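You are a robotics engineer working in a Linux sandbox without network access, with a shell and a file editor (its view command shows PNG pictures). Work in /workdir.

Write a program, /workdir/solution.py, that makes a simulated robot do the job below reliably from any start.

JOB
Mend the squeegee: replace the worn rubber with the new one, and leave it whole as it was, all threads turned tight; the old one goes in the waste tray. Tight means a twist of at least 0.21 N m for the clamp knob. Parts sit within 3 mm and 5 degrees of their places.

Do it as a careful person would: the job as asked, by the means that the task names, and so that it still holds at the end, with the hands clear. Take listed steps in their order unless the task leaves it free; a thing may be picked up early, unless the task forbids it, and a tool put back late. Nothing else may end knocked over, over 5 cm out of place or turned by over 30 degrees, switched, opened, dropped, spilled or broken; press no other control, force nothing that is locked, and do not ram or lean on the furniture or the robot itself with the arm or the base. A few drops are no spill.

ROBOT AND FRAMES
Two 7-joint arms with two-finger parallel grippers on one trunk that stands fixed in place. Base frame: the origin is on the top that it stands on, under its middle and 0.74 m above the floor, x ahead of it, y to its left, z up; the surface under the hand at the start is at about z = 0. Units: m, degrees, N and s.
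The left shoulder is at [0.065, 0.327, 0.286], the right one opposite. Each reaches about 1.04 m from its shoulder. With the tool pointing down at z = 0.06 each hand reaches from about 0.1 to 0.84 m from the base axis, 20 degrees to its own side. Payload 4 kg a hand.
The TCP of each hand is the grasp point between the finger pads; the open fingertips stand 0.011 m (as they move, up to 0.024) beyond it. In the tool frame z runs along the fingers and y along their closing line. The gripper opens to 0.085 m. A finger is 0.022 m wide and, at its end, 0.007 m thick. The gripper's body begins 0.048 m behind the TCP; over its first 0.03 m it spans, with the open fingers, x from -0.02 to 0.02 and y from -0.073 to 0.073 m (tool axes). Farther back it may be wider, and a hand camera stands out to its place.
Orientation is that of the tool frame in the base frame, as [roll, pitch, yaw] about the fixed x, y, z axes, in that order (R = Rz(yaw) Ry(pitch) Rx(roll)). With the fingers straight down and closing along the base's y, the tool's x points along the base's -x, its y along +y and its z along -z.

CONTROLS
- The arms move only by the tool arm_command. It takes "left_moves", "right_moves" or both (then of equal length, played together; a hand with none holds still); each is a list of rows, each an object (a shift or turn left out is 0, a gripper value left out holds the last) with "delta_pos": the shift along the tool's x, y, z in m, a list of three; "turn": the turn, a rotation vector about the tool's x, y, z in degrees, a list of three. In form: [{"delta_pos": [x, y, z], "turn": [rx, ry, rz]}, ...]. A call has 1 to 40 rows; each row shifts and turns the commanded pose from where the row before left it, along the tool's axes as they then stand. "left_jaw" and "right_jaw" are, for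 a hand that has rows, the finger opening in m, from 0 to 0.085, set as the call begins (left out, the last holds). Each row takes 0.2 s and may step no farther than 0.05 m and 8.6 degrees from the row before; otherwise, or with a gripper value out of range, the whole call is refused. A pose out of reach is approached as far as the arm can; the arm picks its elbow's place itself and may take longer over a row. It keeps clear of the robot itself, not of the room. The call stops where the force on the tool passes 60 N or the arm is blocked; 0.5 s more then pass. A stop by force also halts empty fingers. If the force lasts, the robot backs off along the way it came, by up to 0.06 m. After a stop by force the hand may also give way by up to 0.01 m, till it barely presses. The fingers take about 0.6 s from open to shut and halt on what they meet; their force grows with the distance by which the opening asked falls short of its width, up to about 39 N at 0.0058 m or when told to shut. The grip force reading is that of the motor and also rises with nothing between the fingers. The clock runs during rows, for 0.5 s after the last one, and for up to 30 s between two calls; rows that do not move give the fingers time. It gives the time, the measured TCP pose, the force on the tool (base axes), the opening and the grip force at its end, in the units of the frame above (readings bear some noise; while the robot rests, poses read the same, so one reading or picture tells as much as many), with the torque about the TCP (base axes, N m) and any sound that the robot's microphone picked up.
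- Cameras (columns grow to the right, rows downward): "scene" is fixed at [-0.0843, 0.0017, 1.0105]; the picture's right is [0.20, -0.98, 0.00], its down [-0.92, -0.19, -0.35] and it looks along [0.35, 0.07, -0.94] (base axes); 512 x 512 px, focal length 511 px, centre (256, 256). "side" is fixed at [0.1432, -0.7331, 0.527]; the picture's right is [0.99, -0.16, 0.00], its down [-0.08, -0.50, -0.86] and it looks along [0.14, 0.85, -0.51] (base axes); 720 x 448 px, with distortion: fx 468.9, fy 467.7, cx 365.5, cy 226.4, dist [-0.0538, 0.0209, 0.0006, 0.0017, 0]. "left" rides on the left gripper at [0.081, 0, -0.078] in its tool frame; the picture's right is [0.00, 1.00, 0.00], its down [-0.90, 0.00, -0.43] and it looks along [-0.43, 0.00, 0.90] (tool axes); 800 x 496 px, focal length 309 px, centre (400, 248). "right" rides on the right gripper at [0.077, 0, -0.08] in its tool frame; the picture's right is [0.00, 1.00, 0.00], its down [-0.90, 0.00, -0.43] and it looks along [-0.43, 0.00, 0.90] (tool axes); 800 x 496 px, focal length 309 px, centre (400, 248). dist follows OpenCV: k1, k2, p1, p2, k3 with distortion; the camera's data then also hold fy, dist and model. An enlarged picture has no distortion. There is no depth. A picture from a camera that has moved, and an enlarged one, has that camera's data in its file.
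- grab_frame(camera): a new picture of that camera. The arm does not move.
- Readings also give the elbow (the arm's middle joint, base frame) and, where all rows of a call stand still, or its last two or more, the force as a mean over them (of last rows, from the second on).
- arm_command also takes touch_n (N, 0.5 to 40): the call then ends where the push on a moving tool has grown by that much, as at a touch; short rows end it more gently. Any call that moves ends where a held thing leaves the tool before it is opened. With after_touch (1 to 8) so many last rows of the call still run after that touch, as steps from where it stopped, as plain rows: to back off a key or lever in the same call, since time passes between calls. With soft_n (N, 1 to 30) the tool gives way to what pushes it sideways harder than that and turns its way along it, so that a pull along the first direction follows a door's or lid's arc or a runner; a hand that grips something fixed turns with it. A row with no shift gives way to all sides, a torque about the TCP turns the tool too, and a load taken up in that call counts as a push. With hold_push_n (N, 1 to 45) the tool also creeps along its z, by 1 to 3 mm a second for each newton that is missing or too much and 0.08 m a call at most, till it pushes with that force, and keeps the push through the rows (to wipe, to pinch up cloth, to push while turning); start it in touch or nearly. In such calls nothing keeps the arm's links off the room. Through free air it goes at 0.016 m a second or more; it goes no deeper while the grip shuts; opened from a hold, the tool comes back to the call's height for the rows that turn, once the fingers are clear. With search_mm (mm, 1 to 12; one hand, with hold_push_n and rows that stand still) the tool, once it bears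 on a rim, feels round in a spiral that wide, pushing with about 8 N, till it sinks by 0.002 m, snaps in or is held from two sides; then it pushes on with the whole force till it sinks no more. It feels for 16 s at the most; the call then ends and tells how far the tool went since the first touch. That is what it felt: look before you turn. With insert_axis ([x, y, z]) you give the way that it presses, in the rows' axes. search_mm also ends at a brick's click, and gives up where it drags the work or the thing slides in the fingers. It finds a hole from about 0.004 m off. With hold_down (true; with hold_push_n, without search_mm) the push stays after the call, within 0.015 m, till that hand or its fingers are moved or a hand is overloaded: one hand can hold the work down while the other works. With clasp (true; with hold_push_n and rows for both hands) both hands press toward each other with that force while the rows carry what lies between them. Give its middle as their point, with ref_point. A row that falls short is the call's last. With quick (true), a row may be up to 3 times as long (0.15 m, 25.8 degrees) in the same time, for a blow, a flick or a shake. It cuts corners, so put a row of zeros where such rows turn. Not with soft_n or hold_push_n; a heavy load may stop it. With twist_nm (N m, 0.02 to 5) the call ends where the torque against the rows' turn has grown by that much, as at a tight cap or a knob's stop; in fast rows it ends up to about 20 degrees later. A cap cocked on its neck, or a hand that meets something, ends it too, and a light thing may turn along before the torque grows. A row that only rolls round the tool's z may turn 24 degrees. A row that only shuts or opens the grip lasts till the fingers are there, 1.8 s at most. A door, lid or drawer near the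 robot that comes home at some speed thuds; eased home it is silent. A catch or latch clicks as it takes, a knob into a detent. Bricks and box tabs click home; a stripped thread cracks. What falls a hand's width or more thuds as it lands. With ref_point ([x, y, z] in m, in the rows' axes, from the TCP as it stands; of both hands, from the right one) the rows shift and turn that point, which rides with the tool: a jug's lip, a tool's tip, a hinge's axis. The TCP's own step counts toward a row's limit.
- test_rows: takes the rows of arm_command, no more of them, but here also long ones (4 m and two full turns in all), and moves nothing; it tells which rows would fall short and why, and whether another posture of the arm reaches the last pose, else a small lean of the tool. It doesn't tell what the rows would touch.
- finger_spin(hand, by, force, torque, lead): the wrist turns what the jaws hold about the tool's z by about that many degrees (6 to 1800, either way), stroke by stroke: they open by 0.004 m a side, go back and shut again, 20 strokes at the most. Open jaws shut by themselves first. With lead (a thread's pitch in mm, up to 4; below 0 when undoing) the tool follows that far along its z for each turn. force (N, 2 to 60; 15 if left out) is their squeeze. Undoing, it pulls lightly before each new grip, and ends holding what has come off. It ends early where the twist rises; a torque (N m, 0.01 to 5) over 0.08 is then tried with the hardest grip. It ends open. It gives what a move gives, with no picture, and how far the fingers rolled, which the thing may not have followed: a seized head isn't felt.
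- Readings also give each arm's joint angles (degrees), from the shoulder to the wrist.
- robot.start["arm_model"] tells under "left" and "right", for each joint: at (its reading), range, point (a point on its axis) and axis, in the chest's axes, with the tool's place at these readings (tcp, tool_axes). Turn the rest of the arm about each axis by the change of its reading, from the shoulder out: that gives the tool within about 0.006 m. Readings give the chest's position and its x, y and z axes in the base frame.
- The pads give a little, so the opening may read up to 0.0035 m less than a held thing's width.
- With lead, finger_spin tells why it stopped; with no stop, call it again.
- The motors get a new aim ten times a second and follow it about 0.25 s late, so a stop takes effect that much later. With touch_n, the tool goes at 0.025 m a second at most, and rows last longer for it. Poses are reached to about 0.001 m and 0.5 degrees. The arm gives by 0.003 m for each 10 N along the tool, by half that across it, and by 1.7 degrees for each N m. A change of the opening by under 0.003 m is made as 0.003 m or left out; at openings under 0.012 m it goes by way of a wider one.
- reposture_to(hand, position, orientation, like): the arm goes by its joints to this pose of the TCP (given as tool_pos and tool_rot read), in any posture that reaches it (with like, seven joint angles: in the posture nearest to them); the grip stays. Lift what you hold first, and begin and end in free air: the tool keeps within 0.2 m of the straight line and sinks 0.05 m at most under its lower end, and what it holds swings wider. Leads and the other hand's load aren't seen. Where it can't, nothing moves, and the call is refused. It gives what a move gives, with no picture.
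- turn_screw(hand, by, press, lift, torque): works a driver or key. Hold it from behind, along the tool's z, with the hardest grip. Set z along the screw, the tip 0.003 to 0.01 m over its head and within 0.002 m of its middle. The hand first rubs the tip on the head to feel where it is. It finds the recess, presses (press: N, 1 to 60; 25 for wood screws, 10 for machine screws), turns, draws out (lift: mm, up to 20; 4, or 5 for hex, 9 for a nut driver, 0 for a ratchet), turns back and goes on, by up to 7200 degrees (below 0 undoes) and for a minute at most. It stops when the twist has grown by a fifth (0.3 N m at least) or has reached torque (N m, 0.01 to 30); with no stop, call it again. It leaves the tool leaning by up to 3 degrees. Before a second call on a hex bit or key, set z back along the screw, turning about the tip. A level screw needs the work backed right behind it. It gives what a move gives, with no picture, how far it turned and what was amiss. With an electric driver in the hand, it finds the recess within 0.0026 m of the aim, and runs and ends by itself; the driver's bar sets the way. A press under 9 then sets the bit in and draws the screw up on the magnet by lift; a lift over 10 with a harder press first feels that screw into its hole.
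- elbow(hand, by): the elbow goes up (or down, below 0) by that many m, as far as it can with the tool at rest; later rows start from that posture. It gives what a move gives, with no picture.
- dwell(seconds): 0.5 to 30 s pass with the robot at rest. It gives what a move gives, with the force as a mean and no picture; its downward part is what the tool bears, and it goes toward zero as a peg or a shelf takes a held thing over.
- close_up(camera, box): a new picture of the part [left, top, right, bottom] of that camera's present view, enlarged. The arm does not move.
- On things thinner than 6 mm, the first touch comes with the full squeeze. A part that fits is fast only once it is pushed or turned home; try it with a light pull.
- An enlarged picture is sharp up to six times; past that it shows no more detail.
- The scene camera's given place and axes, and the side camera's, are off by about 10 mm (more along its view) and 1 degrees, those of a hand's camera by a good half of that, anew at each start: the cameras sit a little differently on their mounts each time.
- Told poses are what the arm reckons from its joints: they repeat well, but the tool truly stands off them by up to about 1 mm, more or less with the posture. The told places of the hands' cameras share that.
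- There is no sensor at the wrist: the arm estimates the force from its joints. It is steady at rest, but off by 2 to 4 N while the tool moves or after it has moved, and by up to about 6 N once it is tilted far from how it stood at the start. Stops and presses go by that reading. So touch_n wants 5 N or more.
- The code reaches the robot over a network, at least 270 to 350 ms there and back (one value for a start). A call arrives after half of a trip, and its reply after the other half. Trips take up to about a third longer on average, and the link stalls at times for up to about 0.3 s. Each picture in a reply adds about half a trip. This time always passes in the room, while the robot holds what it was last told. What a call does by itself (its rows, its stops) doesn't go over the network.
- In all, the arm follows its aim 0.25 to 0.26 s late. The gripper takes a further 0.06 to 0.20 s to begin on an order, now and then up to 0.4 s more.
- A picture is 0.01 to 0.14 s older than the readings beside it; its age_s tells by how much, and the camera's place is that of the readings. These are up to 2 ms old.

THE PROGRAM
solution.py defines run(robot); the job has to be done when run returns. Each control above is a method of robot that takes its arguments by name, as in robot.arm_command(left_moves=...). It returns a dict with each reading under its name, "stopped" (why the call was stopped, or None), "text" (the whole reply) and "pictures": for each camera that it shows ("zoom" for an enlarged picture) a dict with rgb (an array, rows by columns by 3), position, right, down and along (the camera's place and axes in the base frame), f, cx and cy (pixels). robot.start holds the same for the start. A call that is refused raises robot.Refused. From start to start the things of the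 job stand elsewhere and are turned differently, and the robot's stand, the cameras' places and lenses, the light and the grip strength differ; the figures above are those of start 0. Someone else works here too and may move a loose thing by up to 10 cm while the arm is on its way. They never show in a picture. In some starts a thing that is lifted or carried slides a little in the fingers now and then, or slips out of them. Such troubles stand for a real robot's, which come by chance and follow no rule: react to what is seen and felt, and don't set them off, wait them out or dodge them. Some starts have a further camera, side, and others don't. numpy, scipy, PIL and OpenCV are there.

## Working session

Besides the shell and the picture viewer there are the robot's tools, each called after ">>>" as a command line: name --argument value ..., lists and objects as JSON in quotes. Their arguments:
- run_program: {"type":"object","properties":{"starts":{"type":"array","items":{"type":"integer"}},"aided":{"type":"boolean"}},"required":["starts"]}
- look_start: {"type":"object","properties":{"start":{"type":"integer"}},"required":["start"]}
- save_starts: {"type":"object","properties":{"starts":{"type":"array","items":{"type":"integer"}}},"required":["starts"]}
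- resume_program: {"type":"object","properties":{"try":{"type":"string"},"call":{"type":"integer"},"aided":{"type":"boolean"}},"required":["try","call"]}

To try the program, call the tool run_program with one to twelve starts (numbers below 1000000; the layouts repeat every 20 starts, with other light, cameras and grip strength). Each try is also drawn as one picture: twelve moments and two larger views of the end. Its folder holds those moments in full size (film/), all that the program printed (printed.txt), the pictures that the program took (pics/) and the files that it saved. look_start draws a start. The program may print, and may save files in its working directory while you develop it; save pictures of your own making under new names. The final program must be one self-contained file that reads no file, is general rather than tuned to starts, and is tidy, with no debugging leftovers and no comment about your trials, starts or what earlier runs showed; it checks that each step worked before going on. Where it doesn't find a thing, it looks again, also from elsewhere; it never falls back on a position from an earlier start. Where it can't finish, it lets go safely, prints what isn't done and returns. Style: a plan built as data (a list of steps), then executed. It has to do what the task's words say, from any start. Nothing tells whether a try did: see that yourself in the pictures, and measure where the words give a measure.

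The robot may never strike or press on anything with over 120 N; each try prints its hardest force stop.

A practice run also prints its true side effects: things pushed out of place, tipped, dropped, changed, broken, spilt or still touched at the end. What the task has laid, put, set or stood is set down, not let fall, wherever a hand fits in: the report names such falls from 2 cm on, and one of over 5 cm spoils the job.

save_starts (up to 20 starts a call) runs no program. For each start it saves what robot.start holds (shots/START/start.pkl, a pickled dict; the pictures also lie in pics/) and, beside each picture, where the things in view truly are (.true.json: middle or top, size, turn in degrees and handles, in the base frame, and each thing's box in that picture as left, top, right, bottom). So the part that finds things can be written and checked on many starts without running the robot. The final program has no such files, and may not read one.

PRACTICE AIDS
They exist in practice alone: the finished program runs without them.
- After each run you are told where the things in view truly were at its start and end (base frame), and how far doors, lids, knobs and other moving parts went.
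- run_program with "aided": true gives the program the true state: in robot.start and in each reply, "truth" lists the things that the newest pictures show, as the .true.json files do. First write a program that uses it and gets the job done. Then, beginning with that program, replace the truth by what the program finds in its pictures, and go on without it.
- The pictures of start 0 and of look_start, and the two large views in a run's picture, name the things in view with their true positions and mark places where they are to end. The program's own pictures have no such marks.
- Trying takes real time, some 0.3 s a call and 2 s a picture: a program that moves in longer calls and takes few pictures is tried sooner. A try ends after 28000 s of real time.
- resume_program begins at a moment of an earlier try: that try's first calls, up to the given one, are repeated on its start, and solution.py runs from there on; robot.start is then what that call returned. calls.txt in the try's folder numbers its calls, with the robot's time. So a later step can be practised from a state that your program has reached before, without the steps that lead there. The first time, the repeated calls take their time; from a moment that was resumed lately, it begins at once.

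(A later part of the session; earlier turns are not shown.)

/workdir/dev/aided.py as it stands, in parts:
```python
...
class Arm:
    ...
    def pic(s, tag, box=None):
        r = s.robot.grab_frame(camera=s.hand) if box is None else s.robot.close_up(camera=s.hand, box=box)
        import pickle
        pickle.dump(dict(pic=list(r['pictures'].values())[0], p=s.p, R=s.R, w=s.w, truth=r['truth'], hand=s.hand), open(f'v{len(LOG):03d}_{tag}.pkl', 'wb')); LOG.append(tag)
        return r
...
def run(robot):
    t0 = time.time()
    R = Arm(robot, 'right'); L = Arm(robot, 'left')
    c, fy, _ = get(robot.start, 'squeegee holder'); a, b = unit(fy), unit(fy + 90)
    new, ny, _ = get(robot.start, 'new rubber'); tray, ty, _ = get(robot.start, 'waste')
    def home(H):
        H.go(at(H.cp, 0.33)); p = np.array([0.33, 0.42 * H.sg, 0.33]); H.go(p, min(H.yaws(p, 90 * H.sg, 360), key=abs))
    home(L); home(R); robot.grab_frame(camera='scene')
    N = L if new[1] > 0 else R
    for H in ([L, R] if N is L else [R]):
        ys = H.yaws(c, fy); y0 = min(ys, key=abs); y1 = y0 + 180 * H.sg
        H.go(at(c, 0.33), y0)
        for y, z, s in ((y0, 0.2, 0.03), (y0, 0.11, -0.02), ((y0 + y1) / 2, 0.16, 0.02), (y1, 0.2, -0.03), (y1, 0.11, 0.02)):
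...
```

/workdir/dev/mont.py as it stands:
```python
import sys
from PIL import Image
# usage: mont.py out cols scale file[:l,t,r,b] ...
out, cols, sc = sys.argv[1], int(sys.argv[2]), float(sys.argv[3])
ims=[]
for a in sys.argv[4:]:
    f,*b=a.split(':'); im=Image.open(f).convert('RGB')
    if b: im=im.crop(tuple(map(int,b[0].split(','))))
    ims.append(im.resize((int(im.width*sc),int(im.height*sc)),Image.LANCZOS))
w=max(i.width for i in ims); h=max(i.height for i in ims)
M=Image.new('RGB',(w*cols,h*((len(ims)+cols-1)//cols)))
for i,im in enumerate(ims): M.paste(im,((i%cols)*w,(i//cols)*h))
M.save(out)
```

```bash
cd /workdir; python3 dev/mont.py /tmp/a.png 2 0.85 shots/7/pics/000_side.png shots/7/pics/000_left.png shots/1/pics/000_side.png shots/14/pics/000_side.png; cat shots/7/pics/000_side.json; echo; cat shots/14/pics/000_side.json; ls runs/009_start7/film | head -20
```

```text
{"position": [1.1556, -0.7309, 0.3347], "right": [0.7755, 0.6314, 0.0], "down": [0.1461, -0.1794, -0.9729], "along": [-0.6142, 0.7544, -0.2313], "f": 564.4, "cx": 365.5, "cy": 226.4, "fy": 563.1, "dist": [-0.0538, 0.0209, 0.0006, 0.0017, 0], "model": "radial", "age_s": 0.103}
{"position": [0.4772, -0.9213, 0.336], "right": [0.9158, 0.4016, 0.0], "down": [0.1136, -0.2591, -0.9591], "along": [-0.3852, 0.8784, -0.2829], "f": 504.9, "cx": 365.5, "cy": 226.4, "fy": 503.7, "dist": [-0.0538, 0.0209, 0.0006, 0.0017, 0], "model": "radial", "age_s": 0.038}00_0s.png
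01_32s.png
02_75s.png
03_119s.png
04_181s.png
05_255s.png
06_321s.png
07_417s.png
08_569s.png
09_707s.png
10_829s.png
11_955s.png
```

View /tmp/a.png

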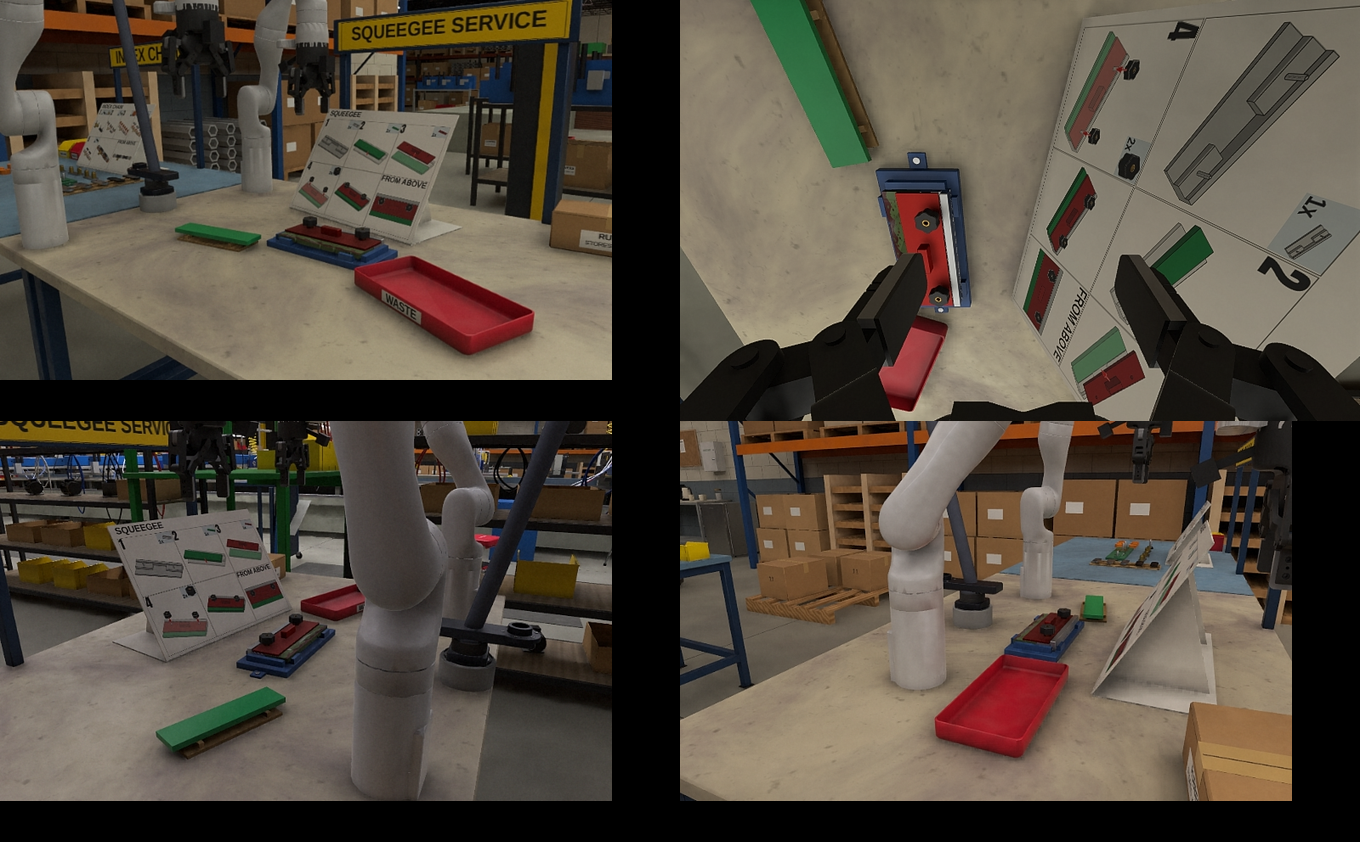

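```bash
cd /workdir; ls runs/009_start0/*.pkl | xargs -n1 basename | tr '\n' ' '; cat > dev/tools.py <<'E'
import pickle, glob, numpy as np, cv2
from PIL import Image
def load(run, pat):
    return [pickle.load(open(f,'rb')) for f in sorted(glob.glob(f'/workdir/runs/{run}/v*{pat}*.pkl'))]
def sheet(ims, cols, sc=1.0, out='/tmp/a.png'):
    ims=[cv2.resize(np.ascontiguousarray(i if i.ndim==3 else np.dstack([i]*3)),None,fx=sc,fy=sc,interpolation=cv2.INTER_AREA if sc<1 else cv2.INTER_CUBIC) for i in ims]
    h=max(i.shape[0] for i in ims); w=max(i.shape[1] for i in ims)
    M=np.zeros((h*((len(ims)+cols-1)//cols),w*cols,3),np.uint8)
    for k,i in enumerate(ims): M[(k//cols)*h:(k//cols)*h+i.shape[0],(k%cols)*w:(k%cols)*w+i.shape[1]]=i
    Image.fromarray(M).save(out)
E
cd dev; python3 -c "
from tools import *
v=load('009_start0','cal')[5:]+load('009_start0','stud')[:1]
sheet([x['pic']['rgb'] for x in v],3,0.55)
"
```

```text
v000_cal.pkl v001_cal.pkl v002_cal.pkl v003_cal.pkl v004_cal.pkl v005_cal.pkl v006_cal.pkl v007_cal.pkl v008_cal.pkl v009_cal.pkl v010_knob_on.pkl v011_knob_held.pkl v012_knob_on.pkl v013_knob_held.pkl v014_no_knobs.pkl v015_before_clamp.pkl v016_near_clamp.pkl v017_held_clamp.pkl v018_over_clamp.pkl v019_after_clamp.pkl v020_before_worn.pkl v021_near_worn.pkl v022_held_worn.pkl v023_over_worn.pkl v024_after_worn.pkl v025_before_new.pkl v026_near_new.pkl v027_held_new.pkl v028_over_new.pkl v029_after_new.pkl v030_before_clamp.pkl v031_near_clamp.pkl v032_held_clamp.pkl v033_over_clamp.pkl v034_after_clamp.pkl v035_stud.pkl v036_knob_lies.pkl v037_knob_over.pkl v038_knob_down.pkl v039_stud.pkl v040_knob_lies.pkl v041_knob_over.pkl v042_knob_down.pkl 
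```

View /tmp/a.png

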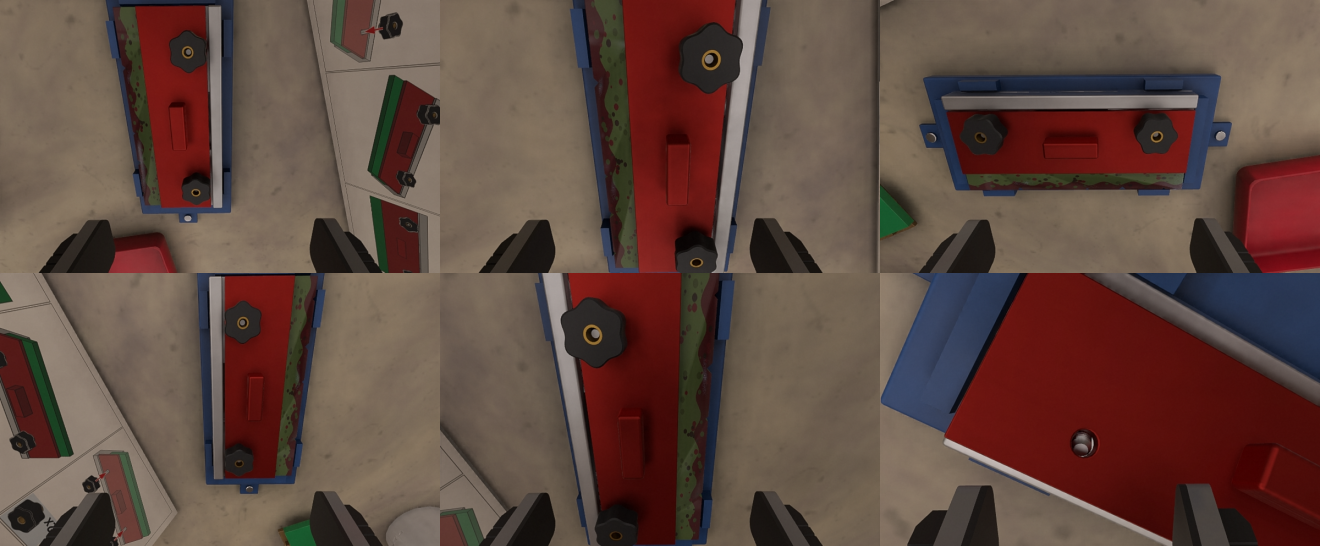

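```bash
cd /workdir/dev; cat > col.py <<'E'
import pickle, json, numpy as np, cv2, glob
def U(a): return np.array([np.cos(np.radians(a)),np.sin(np.radians(a)),0])
res={}
for s in range(20):
    d=pickle.load(open(f'../shots/{s}/start.pkl','rb'))
    T={}
    for f in glob.glob(f'../shots/{s}/pics/*.true.json'):
        for t in json.load(open(f))['things']: T[t['name']]=t
    c=np.array(T['squeegee holder']['centre']); c[2]=0; y=T['squeegee holder']['yaw']; a,b=U(y),U(y+90); Z=np.array([0,0,1.])
    for cam in ('scene','left','right'):
        p=d['pictures'][cam]; A=np.array([p['right'],p['down'],p['along']])
        def pr(X):
            v=A@(X-p['position']); return np.array([p['cx']+p['f']*v[0]/v[2],p['cy']+p['f']*v[1]/v[2]])
        im=p['rgb'].astype(float); h,w=im.shape[:2]
        def patch(X,r):
            m=np.zeros((h,w),np.uint8); u=pr(X)
            if not(0<u[0]<w and 0<u[1]<h): return None
            rr=np.linalg.norm(pr(X+a*r)-u); cv2.circle(m,tuple(int(x) for x in u),int(rr),1,-1); return im[m>0]
        def best(px,k,q=85):
            sc=px@np.array(k)/(px.sum(1)+30); return np.median(px[sc>=np.percentile(sc,q)],0)
        tb=patch(c-0.14*b,0.03)
        if tb is None: tb=patch(c+0.18*a+0.05*b,0.02)
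        if tb is not None: res.setdefault((cam,'table'),[]).append(np.median(tb,0))
        for n,X,r,k,q in (('blue',c+0.11*a+0.02*Z,0.04,(-1,0,1),80),('bar',c+0.034*Z,0.04,(1,-1,0),60),('green',np.array(T['new rubber']['centre']),0.03,(-1,2,-1),60),('tray',np.array(T['waste']['top']),0.03,(1,-1,0),30),('worn',c-0.045*b+0.03*Z,0.03,(-1,2,-1),90)):
            px=patch(X,r)
            if px is not None: res.setdefault((cam[:5] if cam=='scene' else 'hand',n),[]).append(best(px,k,q))
np.set_printoptions(precision=2,suppress=True,linewidth=150)
for k,v in sorted(res.items()):
    v=np.array(v); l=np.log(v+4); 
    print(k,len(v),'sum',np.percentile(v.sum(1),[0,15,50,100]),'R/G',np.percentile(l[:,0]-l[:,1],[0,15,50,85,100]),'B/G',np.percentile(l[:,2]-l[:,1],[0,15,50,85,100]))
E
python3 col.py
```

```text
('hand', 'bar') 31 sum [ 84. 100. 132. 222.] R/G [1.34 1.4  1.5  1.68 1.76] B/G [-0.29 -0.24 -0.15 -0.11 -0.06]
('hand', 'blue') 31 sum [ 81. 165. 197. 280.] R/G [-0.49 -0.38 -0.26 -0.16  0.  ] B/G [-0.1   0.33  0.38  0.44  0.5 ]
('hand', 'green') 15 sum [147. 169. 194. 240.] R/G [-1.35 -1.25 -1.15 -1.08 -0.77] B/G [-0.67 -0.6  -0.57 -0.53 -0.48]
('hand', 'tray') 19 sum [190.  222.4 237.  330. ] R/G [0.88 0.97 1.15 1.26 1.28] B/G [0.04 0.07 0.09 0.15 0.19]
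('hand', 'worn') 24 sum [100.   122.5  142.75 194.  ] R/G [-0.23 -0.19 -0.14 -0.11  0.74] B/G [-0.63 -0.58 -0.54 -0.49 -0.46]
('left', 'table') 18 sum [214.   294.15 379.5  468.  ] R/G [0.01 0.06 0.1  0.14 0.15] B/G [-0.22 -0.17 -0.15 -0.13 -0.1 ]
('right', 'table') 19 sum [195. 309. 366. 456.] R/G [0.04 0.07 0.09 0.14 0.96] B/G [-0.2  -0.19 -0.15 -0.11  0.  ]
('scene', 'bar') 20 sum [140.   157.55 175.   220.  ] R/G [1.35 1.4  1.45 1.49 1.53] B/G [-0.23 -0.2  -0.15 -0.1  -0.07]
('scene', 'blue') 20 sum [188. 191. 205. 271.] R/G [-0.36 -0.28 -0.24 -0.19 -0.16] B/G [0.28 0.33 0.36 0.4  0.44]
('scene', 'green') 20 sum [180.  194.  206.5 292. ] R/G [-1.25 -0.93 -0.8  -0.74 -0.58] B/G [-0.58 -0.54 -0.5  -0.44 -0.4 ]
('scene', 'table') 20 sum [306.  320.8 345.5 445. ] R/G [-0.01  0.06  0.1   0.13  0.16] B/G [-0.22 -0.19 -0.15 -0.12 -0.09]
('scene', 'tray') 19 sum [202.  214.2 241.  299. ] R/G [1.02 1.07 1.12 1.19 1.27] B/G [0.05 0.08 0.1  0.15 0.2 ]
('scene', 'worn') 20 sum [120.   129.35 146.   213.  ] R/G [-0.25 -0.17 -0.12 -0.09 -0.05] B/G [-0.56 -0.53 -0.49 -0.45 -0.36]
```

```bash
cd /workdir/dev; cat > v0.py <<'E'
import cv2, numpy as np
from scipy.ndimage import gaussian_filter1d
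from scipy.optimize import least_squares
from scipy.spatial.transform import Rotation as Rot
UP = np.array([0., 0., 1.])
def unit(a): return np.array([np.cos(np.radians(a)), np.sin(np.radians(a)), 0.])
def at(p, z): return np.array([p[0], p[1], z])
def turned(yaw, pitch=0., roll=0.): return Rot.from_euler('ZYX', [yaw, pitch, roll], degrees=True).as_matrix()
class View:
    def __init__(s, pic, fix=np.zeros(6)):
        s.rgb = pic['rgb'].astype(np.float32)
        s.f, s.centre = pic['f'], np.array([pic['cx'], pic['cy']]) - 0.5
        s.told = (Rot.from_matrix(np.array([pic['right'], pic['down'], pic['along']]).T).as_matrix(), np.array(pic['position']))
        s.correct(fix)
    def correct(s, fix):
        s.axes = s.told[0] @ Rot.from_rotvec(fix[:3]).as_matrix()
        s.eye = s.told[1] + s.told[0] @ fix[3:]
    def pixel(s, X):
        v = (X - s.eye) @ s.axes
        return s.centre + s.f * v[..., :2] / np.maximum(v[..., 2:], 1e-3)
    def ray(s, uv):
        v = (np.asarray(uv) - s.centre) / s.f
        return np.concatenate([v, np.ones_like(v[..., :1])], -1) @ s.axes.T
    def on_level(s, uv, z):
        d = s.ray(uv); return s.eye + d * (z - s.eye[2]) / d[..., 2:]
    def sample(s, X):
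        uv = s.pixel(X).astype(np.float32)
        return cv2.remap(s.rgb, uv[..., 0], uv[..., 1], cv2.INTER_LINEAR)
def grid(c, yaw, hx, hy, res):
    x = np.arange(-hx, hx + res / 2, res); y = np.arange(hy, -hy - res / 2, -res)
    return c + x[None, :, None] * unit(yaw) + y[:, None, None] * unit(yaw + 90)
def ring(v, c, reach):
    res = 0.0004; G = grid(c, 0, reach + 0.012, reach + 0.012, res); im = v.sample(G)
    brass = (np.minimum(im[..., 0], im[..., 1]) - im[..., 2])
    r = np.hypot(*np.mgrid[-27:28, -27:28]) * res
    a = ((r > .0032) & (r < .0044)).astype(np.float32); b = ((r > .006) & (r < .0108)).astype(np.float32)
    s = cv2.filter2D(brass, -1, a / a.sum()) - cv2.filter2D(np.abs(brass), -1, b / b.sum()) * 2
    i = np.unravel_index(s.argmax(), s.shape); c = G[i]
    th = np.arange(0, 360, 7.5); N = np.array([unit(t) for t in th]); rr = np.arange(.0033, .0062, .00005)
    for k in range(2):
        X = c + N[:, None] * rr[None, :, None]; pr = v.sample(X) @ np.array([.6, .4, 0], np.float32)
        g = -gaussian_filter1d(pr, 3, axis=1, order=1, mode='nearest'); w = np.maximum(g - 0.6 * g.max(1, keepdims=True), 0)
        rad = (w * rr).sum(1) / (w.sum(1) + 1e-9)
        sol = least_squares(lambda q: (N[:, :2] @ q[:2] + q[2] - rad) * 1e4, [0, 0, .0045], loss='cauchy', x_scale=1e-3)
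        c = c + [sol.x[0], sol.x[1], 0]
    return c, sol.x[2], s.max(), np.std(sol.fun) / 10
def calibrate(views, guess):
    fix = np.zeros(6); pts = np.array(guess)
    obs = []
    for v in views:
        for k in range(2):
            c, r, sc, e = ring(v, pts[k], 0.02)
            if sc > 8: obs.append((v, k, v.pixel(c)))
    def res(q):
        out = []
        for v, k, uv in obs:
            v.correct(q[:6]); out.append((v.on_level(uv, .055)[:2] - q[6 + 2 * k:8 + 2 * k]) / 0.0003)
        return np.r_[np.concatenate(out), q[:3] / 0.012, q[3:6] / 0.006]
    sol = least_squares(res, np.r_[fix, pts[:, :2].ravel()], x_scale=1e-3)
    cov = np.linalg.inv(sol.jac.T @ sol.jac)
    return sol.x[:6], sol.x[6:].reshape(2, 2), sol.fun[:-6] * 0.3, np.sqrt(np.diag(cov)), len(obs)
E
cat > t1.py <<'E'
from tools import *; from v0 import *
np.set_printoptions(precision=2,suppress=True,linewidth=170)
import pickle
F={}
for run in ('009_start0','009_start7'):
    cal=load(run,'cal')
    for hand in ('left','right'):
        vs=[x for x in cal if x['hand']==hand]
        if not vs: continue
        kn=[t['centre'][:2]+[.055] for t in vs[0]['truth'] if t['name']=='clamp knob']
        V=[View(x['pic']) for x in vs]
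        fix,pts,r,sd,n=calibrate(V,kn); F[run,hand]=fix
        print(run,hand,n,'rot',np.degrees(fix[:3]),'t',fix[3:]*1e3,'err',(pts-np.array(kn)[:,:2]).ravel()*1e3,'dist',np.linalg.norm(pts[0]-pts[1])*1e3,'\n res',r,'\n sd',np.degrees(sd[:3]),sd[3:]*1e3)
        for v in V: v.correct(fix)
        print(np.array([[ring(v,np.array(k),.01)[1]*1e3 for k in kn] for v in V]).ravel(), np.array([[ring(v,np.array(k),.01)[2] for k in kn] for v in V]).ravel())
pickle.dump(F,open('fix.pkl','wb'))
E
python3 t1.py
```

```text
009_start0 left 10 rot [ 0.29 -0.39  0.21] t [ 5.85 11.75 -3.98] err [-0.56  0.66 -0.89  0.9 ] dist 131.75571851397163 
 res [ 0.03  0.01  0.03  0.1  -0.01 -0.09  0.04  0.05  0.03 -0.13 -0.02 -0.03 -0.01  0.08 -0.02 -0.02 -0.03  0.13 -0.03 -0.1 ] 
 sd [0.15 0.15 0.2 ] [0.53 0.56 0.67 0.3  0.3  0.28 0.27]
[4.41 4.48 4.33 4.48 4.38 4.45 4.52 4.42 4.49 4.36] [22.42 44.41 16.9  38.66 21.07 41.13 41.24 32.97 37.19 35.63]
009_start0 right 10 rot [ 0.07 -0.07  0.41] t [ 3.48 -3.53  6.69] err [-0.01 -0.09  0.22  0.14] dist 131.76933162054175 
 res [-0.06 -0.01 -0.09 -0.01 -0.01  0.08 -0.    0.04  0.02 -0.11  0.03 -0.15  0.03 -0.03 -0.02  0.03  0.02  0.07  0.07  0.09] 
 sd [0.14 0.17 0.2 ] [0.56 0.53 0.54 0.3  0.27 0.28 0.25]
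[4.5  4.44 4.47 4.35 4.37 4.46 4.43 4.5  4.33 4.47] [39.96 35.92 50.49 35.41 21.8  43.15 18.27 38.89 16.9  49.85]
009_start7 right 10 rot [-0.36 -0.3   0.1 ] t [ 1.87  0.82 -5.56] err [0.31 0.25 0.88 0.  ] dist 132.5646725261232 
 res [ 0.05  0.11 -0.11  0.06 -0.02 -0.07  0.   -0.08  0.04 -0.06  0.02 -0.05  0.08  0.08 -0.02  0.05 -0.15 -0.06  0.11  0.02] 
 sd [0.14 0.17 0.2 ] [0.6  0.55 0.6  0.27 0.3  0.26 0.29]
[4.6  4.65 4.55 4.51 4.49 4.57 4.56 4.63 4.47 4.56] [48.41 49.27 47.22 42.68 22.83 53.66 15.89 45.11 17.54 48.93]
```

```bash
cd /workdir/dev; cat > t2.py <<'E'
from tools import *; from v0 import *
np.set_printoptions(precision=2,suppress=True,linewidth=170)
F=pickle.load(open('fix.pkl','rb'))
def ortho(x,run,c,yaw,hx,hy,res,tick=0.01):
    v=View(x['pic'],F[run,x['hand']]); im=np.clip(v.sample(grid(np.array(c),yaw,hx,hy,res))*1.4,0,255).astype(np.uint8).copy()
    for k in range(-20,21):
        u=int(round((hx+k*tick)/res)); w=int(round((hy-k*tick)/res))
        cv2.line(im,(u,0),(u,10 if k%5 else 20),(255,255,0),1); cv2.line(im,(0,w),(10 if k%5 else 20,w),(255,255,0),1)
    return im
if __name__=='__main__':
    r='009_start0'
    a=load(r,'before_worn')[0]; b=load(r,'near_worn')[0]; c=load(r,'after_new')[0]
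    sheet([ortho(a,r,[.32,.11,.029],-90,.15,.08,.0004),ortho(b,r,[.32,.11,.029],-90,.15,.08,.0004),ortho(c,r,[.32,.11,.02],-90,.15,.08,.0004),ortho(load(r,'before_clamp')[0],r,[.32,.11,.034],-90,.15,.08,.0004)],2,1)
E
python3 t2.py
```

```text
(no output)
```

View /tmp/a.png

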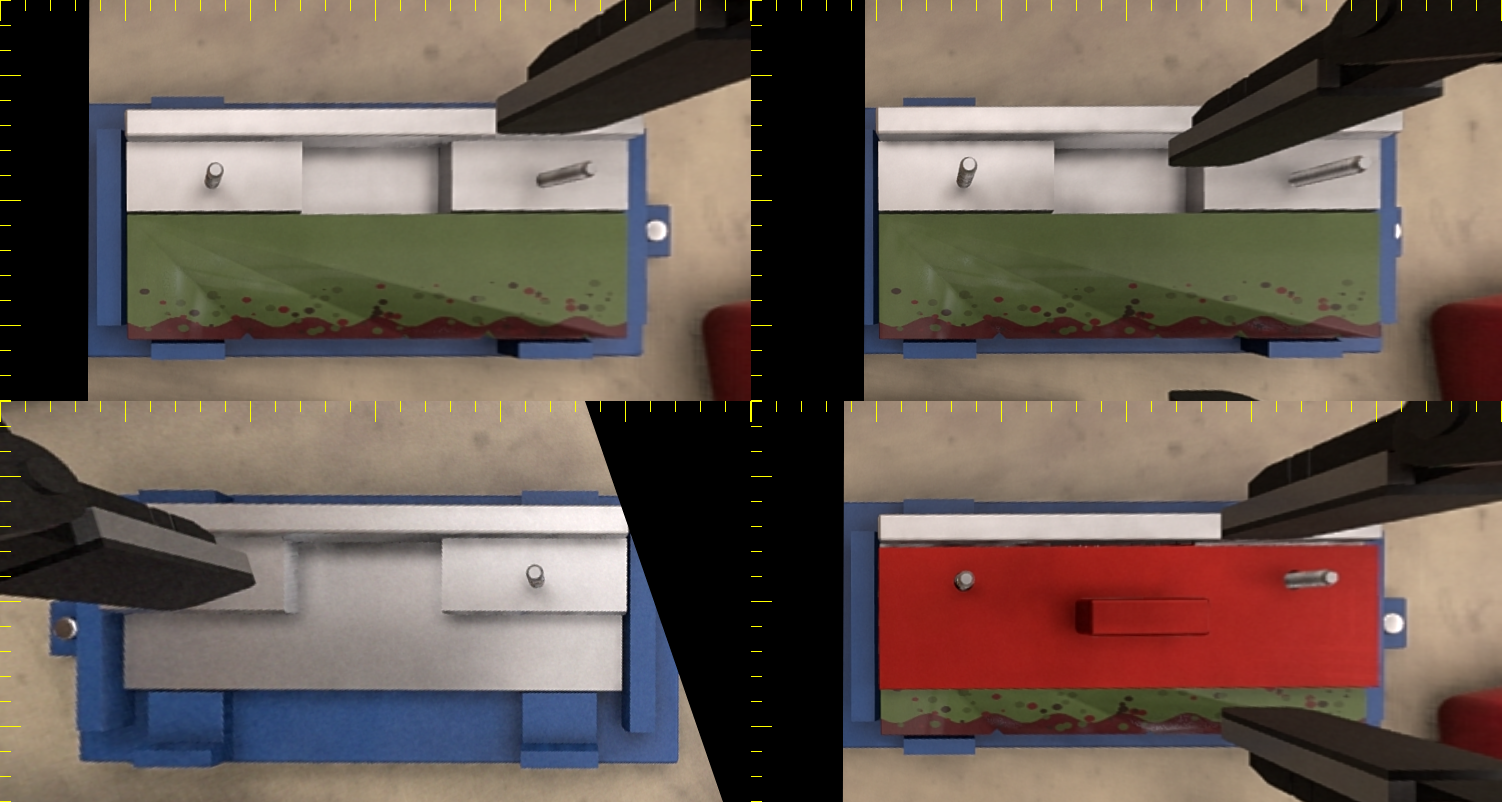

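```bash
mkdir -p /workdir/src; cd /workdir/src; cat > a_parts.py <<'E'
"""Mend the squeegee: take it apart, swap the rubber and clamp it together again.

Lengths are in metres and angles in degrees, in the robot's base frame. The squeegee's own
frame has x along it and y from the rubber towards the holder's back wall.
"""
from collections import namedtuple

import cv2
import numpy as np
from scipy.ndimage import gaussian_filter1d
from scipy.optimize import least_squares
from scipy.spatial import ConvexHull
from scipy.spatial.transform import Rotation

# ---------------------------------------------------------------------------------- the parts

# A flat, oblong thing. Its colour is a range of log(red / green) and of log(blue / green),
# and its tint is the mix of channels in which it stands out from what lies round it.
Slab = namedtuple("Slab", "name length width thickness colour tint")

NEW_RUBBER = Slab("new rubber", 0.2, 0.05, 0.01, ((-9, -0.42), (-9, -0.2)), (-0.5, 1, -0.5))
WORN_RUBBER = Slab("worn rubber", 0.2, 0.05, 0.01, ((-0.42, 0.03), (-9, -0.33)), (-0.5, 1, -0.5))
BAR = Slab("clamp bar", 0.2, 0.057, 0.005, ((0.85, 9), (-9, 0.03)), (1, -1, 0))
TRAY = Slab("waste tray", 0.26, 0.13, 0.03, ((0.65, 9), (-0.1, 9)), (1, -1, 0))
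FIXTURE = Slab("fixture", 0.25, 0.115, 0.02, ((-9, -0.06), (0.16, 9)), (-1, 0, 1))

STUD_X, STUD_Y, STUD_TOP, STUD_TIP_RADIUS = 0.066, 0.008, 0.049, 0.0023
FIXTURE_Y = -0.011
SLOT_Y, SLOT_TOP = -0.0303, 0.03
BAR_Y, BAR_TOP, BAR_BLOCK = -0.006, 0.0345, 0.016
KNOB_TOP, KNOB_HEIGHT, KNOB_WIDTH, RING_RADIUS = 0.055, 0.021, 0.03, 0.0045
THREAD_PITCH, THREAD_TURNS = 0.001, 6
REST_TOP, TRAY_FLOOR = 0.014, 0.004
TIGHT_NM = 0.21

UP = np.array([0.0, 0.0, 1.0])


class Trouble(Exception):
    """A step did not work."""


def unit(angle):
    return np.array([np.cos(np.radians(angle)), np.sin(np.radians(angle)), 0.0])


def heading(vector):
    return np.degrees(np.arctan2(vector[1], vector[0]))


def wrap(angle, period=360):
    return (angle + period / 2) % period - period / 2


def at(point, z):
    return np.array([point[0], point[1], z])


def apart(a, b):
    """The level distance between two points."""
    return np.hypot(a[0] - b[0], a[1] - b[1])


class Place(namedtuple("Place", "p yaw pitch", defaults=(0.0,))):
    """Where a thing is: the middle of its top, the heading of its length and its slope."""

    @property
    def axes(self):
        return Rotation.from_euler("ZY", [self.yaw, self.pitch], degrees=True).as_matrix()

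    def point(self, x, y, z=0.0):
        return self.p + self.axes @ [x, y, z]

    def local(self, points):
        return (points - self.p) @ self.axes

    def corners(self, length, width):
        return np.array([self.point(i * length / 2, j * width / 2) for i in (-1, 1) for j in (-1, 1)])

    def gap(self, points, length, width):
        """How far points lie outside the oblong of this size."""
        beyond = np.abs(self.local(points)[..., :2]) - [length / 2, width / 2]
        return np.linalg.norm(np.maximum(beyond, 0), axis=-1)

E
cat > b_vision.py <<'E'

# ------------------------------------------------------------------------------------- seeing


def fingertip(opening):
    """How far the fingertips stand beyond the TCP."""
    return np.sqrt(0.057 ** 2 - (opening / 2 - 0.006) ** 2) - 0.033


class View:
    """A picture with its camera; for a hand's camera also the tool's pose and opening."""

    def __init__(self, picture, correction=np.zeros(6), tool=None):
        self.rgb = picture["rgb"].astype(np.float32)
        self.focal = picture["f"]
        self.centre = np.array([picture["cx"], picture["cy"]]) - 0.5
        told = np.array([picture["right"], picture["down"], picture["along"]]).T
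        self.told = Rotation.from_matrix(told).as_matrix(), np.array(picture["position"])
        self.tool = tool
        self.correct(correction)

    def correct(self, correction):
        """Turn and shift the camera on its mount."""
        axes, eye = self.told
        self.axes = axes @ Rotation.from_rotvec(correction[:3]).as_matrix()
        self.eye = eye + axes @ correction[3:]

    def pixel(self, points):
        seen = (points - self.eye) @ self.axes
        return self.centre + self.focal * seen[..., :2] / np.maximum(seen[..., 2:], 1e-3)

    def ray(self, pixels):
        slope = (pixels - self.centre) / self.focal
        return np.concatenate([slope, np.ones_like(slope[..., :1])], -1) @ self.axes.T

    def on_level(self, pixels, z):
        ray = self.ray(pixels)
        return self.eye + ray * (z - self.eye[2]) / np.minimum(ray[..., 2:], -0.05)

    def relevel(self, points, z):
        """Where the lines of sight to these points meet another level."""
        return self.on_level(self.pixel(points), z)

    def sample(self, points):
        pixels = self.pixel(points).astype(np.float32)
        return cv2.remap(self.rgb, pixels[..., 0], pixels[..., 1], cv2.INTER_LINEAR)

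    def shows(self, points):
        """Which points lie in the picture and not behind the fingers."""
        pixels = self.pixel(points)
        shown = np.all((pixels > 2) & (pixels < np.array(self.rgb.shape[1::-1]) - 3), axis=-1)
        if self.tool:
            position, axes, opening = self.tool
            eye, points = (self.eye - position) @ axes, (points - position) @ axes
            for face in (0.013, -0.013):
                part = (eye[0] - face) / np.maximum(eye[0] - points[..., 0], 1e-6)
                cross = eye + part[..., None] * (points - eye)
                blocked = (np.abs(cross[..., 1]) > opening / 2 - 0.002) | (cross[..., 2] < -0.035)
                shown &= ~((part < 1.02) & blocked & (cross[..., 2] < fingertip(opening) + 0.004))
        return shown

    def mask(self, colour):
        return has_colour(cv2.GaussianBlur(self.rgb, (0, 0), 0.8), colour)


def has_colour(rgb, colour):
    logs = np.log(rgb + 4)
    (red_low, red_high), (blue_low, blue_high) = colour
    red, blue = logs[..., 0] - logs[..., 1], logs[..., 2] - logs[..., 1]
    return (red > red_low) & (red < red_high) & (blue > blue_low) & (blue < blue_high)


def lattice(place, half_length, half_width, spacing):
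    x = np.arange(-half_length, half_length + spacing / 2, spacing)
    y = np.arange(-half_width, half_width + spacing / 2, spacing)
    return place.p + x[None, :, None] * place.axes[:, 0] + y[:, None, None] * place.axes[:, 1]


def edge_offsets(view, points, normals, reach, tint):
    """Where along each normal the tint falls most steeply, and how steeply."""
    steps = np.linspace(-reach, reach, 41)
    profile = view.sample(points[:, None] + normals[:, None] * steps[None, :, None]) @ np.array(tint, float)
    fall = -gaussian_filter1d(profile, 2.0, axis=1, order=1, mode="nearest")
    peak = fall.argmax(axis=1)[:, None]
    weight = np.maximum(fall - 0.5 * fall.max(axis=1, keepdims=True), 0) * (np.abs(np.arange(41) - peak) <= 6)
    return (weight * steps).sum(axis=1) / (weight.sum(axis=1) + 1e-9), fall.max(axis=1)


def blobs(view, slab, level, join=0.004):
    """Patches of a slab's colour as (place, length, width), supposing that they lie at this level."""
    size = 2 * int(join * view.focal / (view.eye[2] - level) / 2) + 1
    mask = cv2.morphologyEx(view.mask(slab.colour).astype(np.uint8), cv2.MORPH_OPEN, np.ones((2, 2), np.uint8))
    mask = cv2.morphologyEx(mask, cv2.MORPH_CLOSE, np.ones((size, size), np.uint8))
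    found = []
    for contour in cv2.findContours(mask, cv2.RETR_EXTERNAL, cv2.CHAIN_APPROX_NONE)[0]:
        if len(contour) < 30:
            continue
        outline = view.on_level(contour[:, 0] - 0.5, level)[:, :2].astype(np.float32)
        middle, sides, angle = cv2.minAreaRect(outline)
        if min(sides) > 0.015 and max(sides) > 0.04:
            found.append((Place(at(middle, level), angle + 90 * (sides[1] > sides[0])), max(sides), min(sides)))
    return found


def fit_slab(view, slab, guess, reaches=(0.012, 0.005, 0.002), stiff=False):
    """Fit the outline of a slab's top to the picture; None unless the outline is really there.

    With stiff, the height and slope stay as guessed.
    """
    along, across = np.linspace(-0.46, 0.46, 40) * slab.length, np.linspace(-0.36, 0.36, 16) * slab.width
    outline, normals, sides = [], [], []
    for sign in (-1, 1):
        outline += [(x, sign * slab.width / 2, 0) for x in along] + [(sign * slab.length / 2, y, 0) for y in across]
        normals += [(0, sign, 0)] * len(along) + [(sign, 0, 0)] * len(across)
        sides += [1 + sign] * len(along) + [2 + sign] * len(across)
    outline, normals, sides = np.array(outline), np.array(normals, float), np.array(sides)
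    start = np.r_[guess.p, guess.yaw, guess.pitch]
    leeway = np.array([1, 1, 2e-6, 1e3, 2e-3] if stiff else [1, 1, 0.02, 1e3, 10])
    place = guess

    for reach in reaches:
        points, outward = place.p + outline @ place.axes.T, normals @ place.axes.T
        offsets, steepness = edge_offsets(view, points, outward, reach, slab.tint)
        shown = view.shows(points)
        used = shown & (steepness > 0.6)
        if used.sum() < 25:
            return None
        rays = view.ray(view.pixel(points + outward * offsets[:, None]))[used]

        def misses(values):
            trial = Place(values[:3], values[3], values[4])
            eye, ways = trial.local(view.eye), rays @ trial.axes
            return ((eye - ways * (eye[2] / ways[:, 2:]) - outline[used]) * normals[used]).sum(axis=1)

        scale = reach / 8
        fit = least_squares(lambda v: np.r_[misses(v) / scale, (v - start) / leeway * 2e-4 / scale],
                            np.r_[place.p, place.yaw, place.pitch], loss="cauchy",
                            x_scale=[1e-3, 1e-3, 1e-3, 0.5, 0.5], max_nfev=40)
        place = Place(fit.x[:3], fit.x[3], fit.x[4])

    good = np.abs(misses(fit.x)) < max(0.0006, 0.7 * np.linalg.norm(place.p - view.eye) / view.focal)
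    counts = np.bincount(sides[used][good], minlength=4)
    if good.sum() < 0.62 * shown.sum() or min(counts[0], counts[2]) < 8 or max(counts[1], counts[3]) < 7:
        return None
    return place


def find_slabs(view, slab, level):
    """Every whole slab of this kind in a close picture, at whatever height it lies."""
    found = []
    for rough, length, width in blobs(view, slab, level):
        height = view.eye[2] - (view.eye[2] - level) * slab.length / length
        guesses = [rough] if abs(length / slab.length - 1) < 0.1 else []
        if -0.01 < height < 0.09 and 0.7 < width / length * slab.length / slab.width < 1.6:
            guesses.append(Place(view.relevel(rough.p, height), rough.yaw))
        for guess in guesses:
            place = fit_slab(view, slab, guess)
            if place and -0.01 < place.p[2] < 0.09:
                found.append(place)
                break
    return found


def bar_heading(view, bar):
    """The bar's place, headed so that its holes lie on the side of its y."""
    dips = []
    for side in (1, -1):
        spots = np.array([[bar.point(x, side * (STUD_Y - BAR_Y)) for x in (end * STUD_X, end * 0.085)] for end in (-1, 1)])
        redness = view.sample(spots) @ np.array(BAR.tint, float)
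        dips.append(((1 - redness[:, 0] / np.maximum(redness[:, 1], 1)) * view.shows(spots).all(axis=1)).max())
    return bar if dips[0] > dips[1] else Place(bar.p, bar.yaw + 180, -bar.pitch)


def fit_circle(view, centre, radius, reach, tint):
    """The middle and radius of a bright disc, and the part of its rim that was seen."""
    normals = np.array([unit(angle) for angle in np.arange(0, 360, 7.5)])
    for _ in range(2):
        offsets, steepness = edge_offsets(view, centre + normals * radius, normals, reach, tint)
        fit = least_squares(lambda v: (normals[:, :2] @ v[:2] + v[2] - offsets) / 1e-4, np.zeros(3),
                            loss="cauchy", x_scale=1e-3)
        centre = centre + at(fit.x, 0)
    return centre, radius + fit.x[2], np.mean((np.abs(fit.fun) < 3) & (steepness > 0.3))


def annulus(inner, outer, spacing):
    half = int(outer / spacing) + 1
    radii = np.hypot(*np.mgrid[-half:half + 1, -half:half + 1]) * spacing
    kernel = ((radii >= inner) & (radii < outer)).astype(np.float32)
    return kernel / kernel.sum()


def find_rings(view, near, reach):
    """The brass rings of upright knobs whose tops are level with a point, the clearest first."""
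    spacing = 0.0004 if reach < 0.06 else 0.0007
    points = lattice(Place(near, 0), reach + 0.012, reach + 0.012, spacing)
    rgb = view.sample(points)
    brass = rgb[..., :2].min(axis=-1) - rgb[..., 2]
    ring, head = annulus(0.0032, 0.0044, spacing), annulus(0.0062, 0.0108, spacing)
    score = cv2.filter2D(brass, -1, ring) - 2 * cv2.filter2D(np.abs(brass), -1, head)
    score[cv2.filter2D(rgb[..., 0], -1, ring) < 1.4 * cv2.filter2D(rgb[..., 0], -1, head)] = 0
    found = []
    while score.max() > 5 and len(found) < 4:
        peak = points[np.unravel_index(score.argmax(), score.shape)]
        score[np.linalg.norm(points - peak, axis=-1) < 0.015] = 0
        centre, radius, seen = fit_circle(view, peak, RING_RADIUS, 0.0014, (0.6, 0.4, 0))
        if seen > 0.6 and abs(radius - RING_RADIUS) < 0.0007:
            found.append(centre)
    return found


def find_stud(view, near, reach=0.004):
    """The bright tip of a stud, or None."""
    spacing = 0.0002
    points = lattice(Place(near, 0), reach + 0.004, reach + 0.004, spacing)
    grey = view.sample(points)[..., 1]
    rim = annulus(STUD_TIP_RADIUS + 0.0001, STUD_TIP_RADIUS + 0.0008, spacing)
    tip = cv2.filter2D(grey, -1, annulus(0, STUD_TIP_RADIUS - 0.0003, spacing))
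    rows, columns = np.indices(rim.shape) - len(rim) // 2
    quarters = [rim * (np.cos(np.arctan2(rows, columns) - angle) > 0.7) for angle in np.arange(8) * np.pi / 4]
    contrast = np.array([tip - cv2.filter2D(grey, -1, quarter / quarter.sum()) for quarter in quarters])
    score = (contrast.mean(axis=0) + contrast.min(axis=0)) * (np.linalg.norm(points - near, axis=-1) < reach)
    if score.max() < 5:
        return None
    peak = points[np.unravel_index(score.argmax(), score.shape)]
    centre, radius, seen = fit_circle(view, peak, STUD_TIP_RADIUS, 0.0008, (0, 1, 0))
    return centre if seen > 0.6 and abs(radius - STUD_TIP_RADIUS) < 0.0005 else None


def holder_from(ends):
    """The squeegee's frame, from the two knobs or studs in the order of its x."""
    yaw = heading(ends[1] - ends[0])
    return Place(at((ends[0] + ends[1]) / 2 - STUD_Y * unit(yaw + 90), 0), yaw)


def find_fixture(view):
    """The squeegee's frame, roughly: a blue oblong round a red bar, the rubber at its front."""
    for place, length, width in blobs(view, FIXTURE, FIXTURE.thickness, join=0.012):
        if not (0.22 < length < 0.33 and 0.085 < width < 0.145):
            continue
        for bar, bar_length, _ in blobs(view, BAR._replace(colour=((0.85, 9), (-9, 9))), BAR_TOP):
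            if apart(bar.p, place.p) < 0.04 and 0.17 < bar_length < 0.23:
                points = lattice(bar, 0.09, 0.05, 0.002)
                worn = has_colour(view.sample(points), WORN_RUBBER.colour)
                if worn.sum() > 20:
                    yaw = bar.yaw + 180 * (bar.local(points[worn])[:, 1].mean() > 0)
                    return Place(at(bar.p - BAR_Y * unit(yaw + 90), 0), wrap(yaw))
    return None


def solve_mount(sightings, knobs):
    """The correction of a camera's mount that makes all its sightings of the two knobs agree."""
    def misses(values):
        errors = []
        for view, index, pixel in sightings:
            view.correct(values[:6])
            errors += list(view.on_level(pixel, KNOB_TOP)[:2] - values[6:].reshape(2, 2)[index])
        return np.r_[np.array(errors) / 0.0003, values[:3] / 0.012, values[3:6] / 0.008]

    fit = least_squares(misses, np.r_[np.zeros(6), knobs[0][:2], knobs[1][:2]], x_scale=1e-3)
    return fit.x[:6], [at(xy, KNOB_TOP) for xy in fit.x[6:].reshape(2, 2)], np.abs(fit.fun[:-6]).max() * 0.0003

E
cd ../dev; cat > t3.py <<'E'
from tools import *
import json, time
exec(open('../src/a_parts.py').read()+open('../src/b_vision.py').read())
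np.set_printoptions(precision=1,suppress=True,linewidth=170)
F=pickle.load(open('fix.pkl','rb'))
def truth(x,n): return [t for t in x['truth'] if t['name']==n]
def V(x,run): return View(x['pic'],F[run,x['hand']],(x['p'],x['R'],x['w']))
for run in ('009_start0','009_start7'):
    for tag,slab,lev in (('before_clamp',BAR,.034),('near_clamp',BAR,.034),('held_clamp',BAR,.06),('over_clamp',BAR,.04),('before_new',NEW_RUBBER,.024),('near_new',NEW_RUBBER,.024),('held_new',NEW_RUBBER,.07),('after_new',NEW_RUBBER,.03)):
        for x in load(run,tag):
            if (run,x['hand']) not in F or not truth(x,slab.name): continue
            v=V(x,run); t=truth(x,slab.name)[0]; t0=time.time()
            f=find_slabs(v,slab,lev)
            if slab is BAR: f=[bar_heading(v,p) for p in f]
            top=t['centre'][2]+(0.005 if slab is not BAR else -0.0055)
            print(run[-1],tag,[( (p.p-at(t['centre'],top))*1e3, round(float(wrap(p.yaw-t['yaw'],360 if slab is BAR else 180)),2), round(float(p.pitch),2)) for p in f],t['tilt'],round(time.time()-t0,2))
    for tag in ('no_knobs','before_clamp','before_worn','near_worn','after_new','stud'):
        for x in load(run,tag):
            if not truth(x,'squeegee holder'): continue
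            v=V(x,run); t=truth(x,'squeegee holder')[0]; h=Place(at(t['centre'],0),t['yaw']); o=[]
            for e in (-1,1):
                g=h.point(e*STUD_X,STUD_Y,STUD_TOP)
                if v.shows(g):
                    s=find_stud(v,g); o.append(None if s is None else ((s-g)[:2]*1e3, round(fit_circle(v,s,STUD_TIP_RADIUS,.0008,(0,1,0))[1]*1e3,2)))
            if o: print(run[-1],tag,o)
E
python3 t3.py
cat > t4.py <<'E'
from tools import *
import json
exec(open('../src/a_parts.py').read()+open('../src/b_vision.py').read())
np.set_printoptions(precision=0,suppress=True,linewidth=170)
for s in range(20):
    d=pickle.load(open(f'../shots/{s}/start.pkl','rb')); T={t['name']:t for f in glob.glob(f'../shots/{s}/pics/*.true.json') for t in json.load(open(f))['things']}
    v=View(d['pictures']['scene']); f=find_fixture(v); h=T['squeegee holder']
    def show(slab,lev,c): return [(round(apart(p.p,c)*1e3),round(l*1e3),round(w*1e3)) for p,l,w in blobs(v,slab,lev) if l>0.09]
    print(s,None if f is None else ((f.p-h['centre'])[:2]*1e3,round(float(wrap(f.yaw-h['yaw'])))),'new',show(NEW_RUBBER,.024,T['new rubber']['centre']),'tray',[b for b in show(TRAY,.03,T['waste']['top']) if b[2]>70])
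E
python3 t4.py
```

```text
0 before_clamp [(array([-0.3,  0.2, -0.8]), 0.26, -0.27)] 0 0.03
0 before_clamp [(array([ 0.7,  1. , -1.9]), 0.43, 7.11)] 8 0.02
0 near_clamp [(array([-0.1,  0.3, -0.8]), 0.26, -0.25)] 0 0.02
0 near_clamp [(array([ 0.7,  1.1, -1.3]), 0.51, 7.24)] 8 0.02
0 held_clamp [] 0 0.01
0 held_clamp [] 5 0.02
0 over_clamp [] 0 0.02
0 over_clamp [] 5 0.02
0 before_new [(array([-0.4,  0.9, -1.6]), -0.13, 0.02)] 0 0.01
0 near_new [(array([-0.7,  0.9, -1.4]), -0.13, 0.18)] 0 0.01
0 held_new [(array([-0.7,  0.8, -1.8]), -0.15, 0.33)] 0 0.01
0 after_new [] 0 0.0
0 no_knobs [None]
0 before_clamp [(array([-0.1,  0.2]), np.float64(1.99)), (array([ 0.4, -0.1]), np.float64(2.07))]
0 before_worn [(array([-0.6,  0.4]), np.float64(2.03)), None]
0 near_worn [(array([-0.3,  0.1]), np.float64(2.02)), (array([ 0.1, -0.2]), np.float64(1.86))]
0 after_new [(array([-0.8,  1.1]), np.float64(2.04))]
0 stud [(array([-1.6, -0.6]), np.float64(2.68))]
0 stud [(array([ 0.8, -0.3]), np.float64(2.03))]
7 before_clamp [(array([ 1.8,  0.2, -0.2]), 0.04, 0.33)] 0 0.03
7 before_clamp [(array([ 1. ,  3.9, -3.9]), 0.25, 0.14)] 17 0.02
7 near_clamp [(array([ 1.9,  0.4, -0. ]), 0.07, 0.07)] 0 0.01
7 near_clamp [(array([  2.9,   3.4, -10.2]), 0.23, -0.02)] 17 0.02
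7 held_clamp [(array([ 1. , -0. , -0.3]), 0.18, -0.16)] 0 0.01
7 held_clamp [(array([ 0.4, -0.6, -1.4]), -0.2, 1.49)] 2 0.01
7 over_clamp [(array([ 0.9, -0.4, -1.1]), 0.17, -0.2)] 0 0.02
7 over_clamp [(array([ 0.3,  0.5, -0.3]), 0.23, 2.06)] 3 0.01
7 before_new [(array([ 1.4,  0.2, -0.1]), -0.18, 0.23)] 0 0.01
7 near_new [(array([ 1.4,  0.2, -0.4]), -0.35, -0.29)] 0 0.01
7 held_new [(array([ 4.9, -0.3, -6.9]), 0.38, 10.19)] 10 0.02
7 after_new [(array([ 1.9,  0. , -0.7]), 0.07, -0.12)] 3 0.01
7 before_clamp [(array([4.6, 0. ]), np.float64(2.35)), (array([ 1.3, -0.4]), np.float64(2.13))]
7 before_clamp [(array([0.7, 1.5]), np.float64(2.07))]
7 before_worn [(array([ 4.2, -0.7]), np.float64(2.24)), (array([ 1.5, -0.3]), np.float64(1.97))]
7 near_worn [(array([ 4.7, -1.2]), np.float64(2.16)), (array([ 1.3, -0.4]), np.float64(2.03))]
7 after_new [(array([1.1, 0.2]), np.float64(2.02))]
7 stud [None]
7 stud [None]
0 (array([ 3., -3.]), 0) new [(30, 140, 52), (553, 125, 27)] tray [(5, 263, 134)]
1 (array([-21.,  -3.]), 0) new [(25, 195, 48), (513, 120, 20)] tray [(22, 254, 132)]
2 (array([ 3., 22.]), -1) new [(7, 157, 50), (445, 132, 25), (989, 160, 67)] tray [(24, 260, 137)]
3 (array([-12.,   3.]), 0) new [(515, 98, 16), (11, 202, 50)] tray [(15, 261, 130)]
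4 (array([23.,  5.]), -1) new [(29, 201, 53), (495, 129, 19)] tray [(16, 263, 133)]
5 (array([-6.,  6.]), -1) new [(8, 204, 51), (516, 134, 22)] tray [(18, 256, 131)]
6 (array([-13.,  -3.]), 0) new [(18, 197, 47), (529, 120, 24)] tray [(10, 256, 129)]
7 (array([-12.,  11.]), 0) new [(21, 145, 50), (506, 135, 21)] tray [(16, 258, 131)]
8 (array([-25.,   6.]), 0) new [(28, 200, 49), (492, 119, 18)] tray [(27, 262, 130)]
9 (array([4., 4.]), 0) new [(2, 198, 49), (441, 127, 21)] tray [(8, 258, 130)]
10 (array([ -7., -14.]), -1) new [(19, 196, 50), (536, 124, 23)] tray [(14, 258, 130)]
11 (array([1., 3.]), 0) new [(4, 200, 50), (507, 114, 22)] tray []
12 (array([  7., -11.]), -1) new [(18, 200, 47), (453, 131, 22)] tray [(5, 257, 132)]
13 (array([-13.,  -5.]), 0) new [(14, 196, 49)] tray [(16, 257, 132)]
14 (array([-2., -4.]), 0) new [(7, 195, 48), (415, 122, 21), (1009, 162, 89), (1190, 287, 221)] tray [(7, 267, 135)]
15 (array([  6., -11.]), 1) new [(11, 198, 52)] tray [(17, 268, 136)]
16 (array([-14., -10.]), 0) new [(20, 201, 50)] tray [(21, 266, 136)]
17 (array([ -0., -14.]), 0) new [(17, 196, 50), (519, 124, 24)] tray [(12, 260, 133)]
18 (array([22.,  6.]), 0) new [(321, 129, 16), (24, 203, 49)] tray [(35, 195, 129)]
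19 (array([-16., -20.]), 0) new [(29, 198, 49), (480, 124, 28)] tray [(25, 264, 131)]
```

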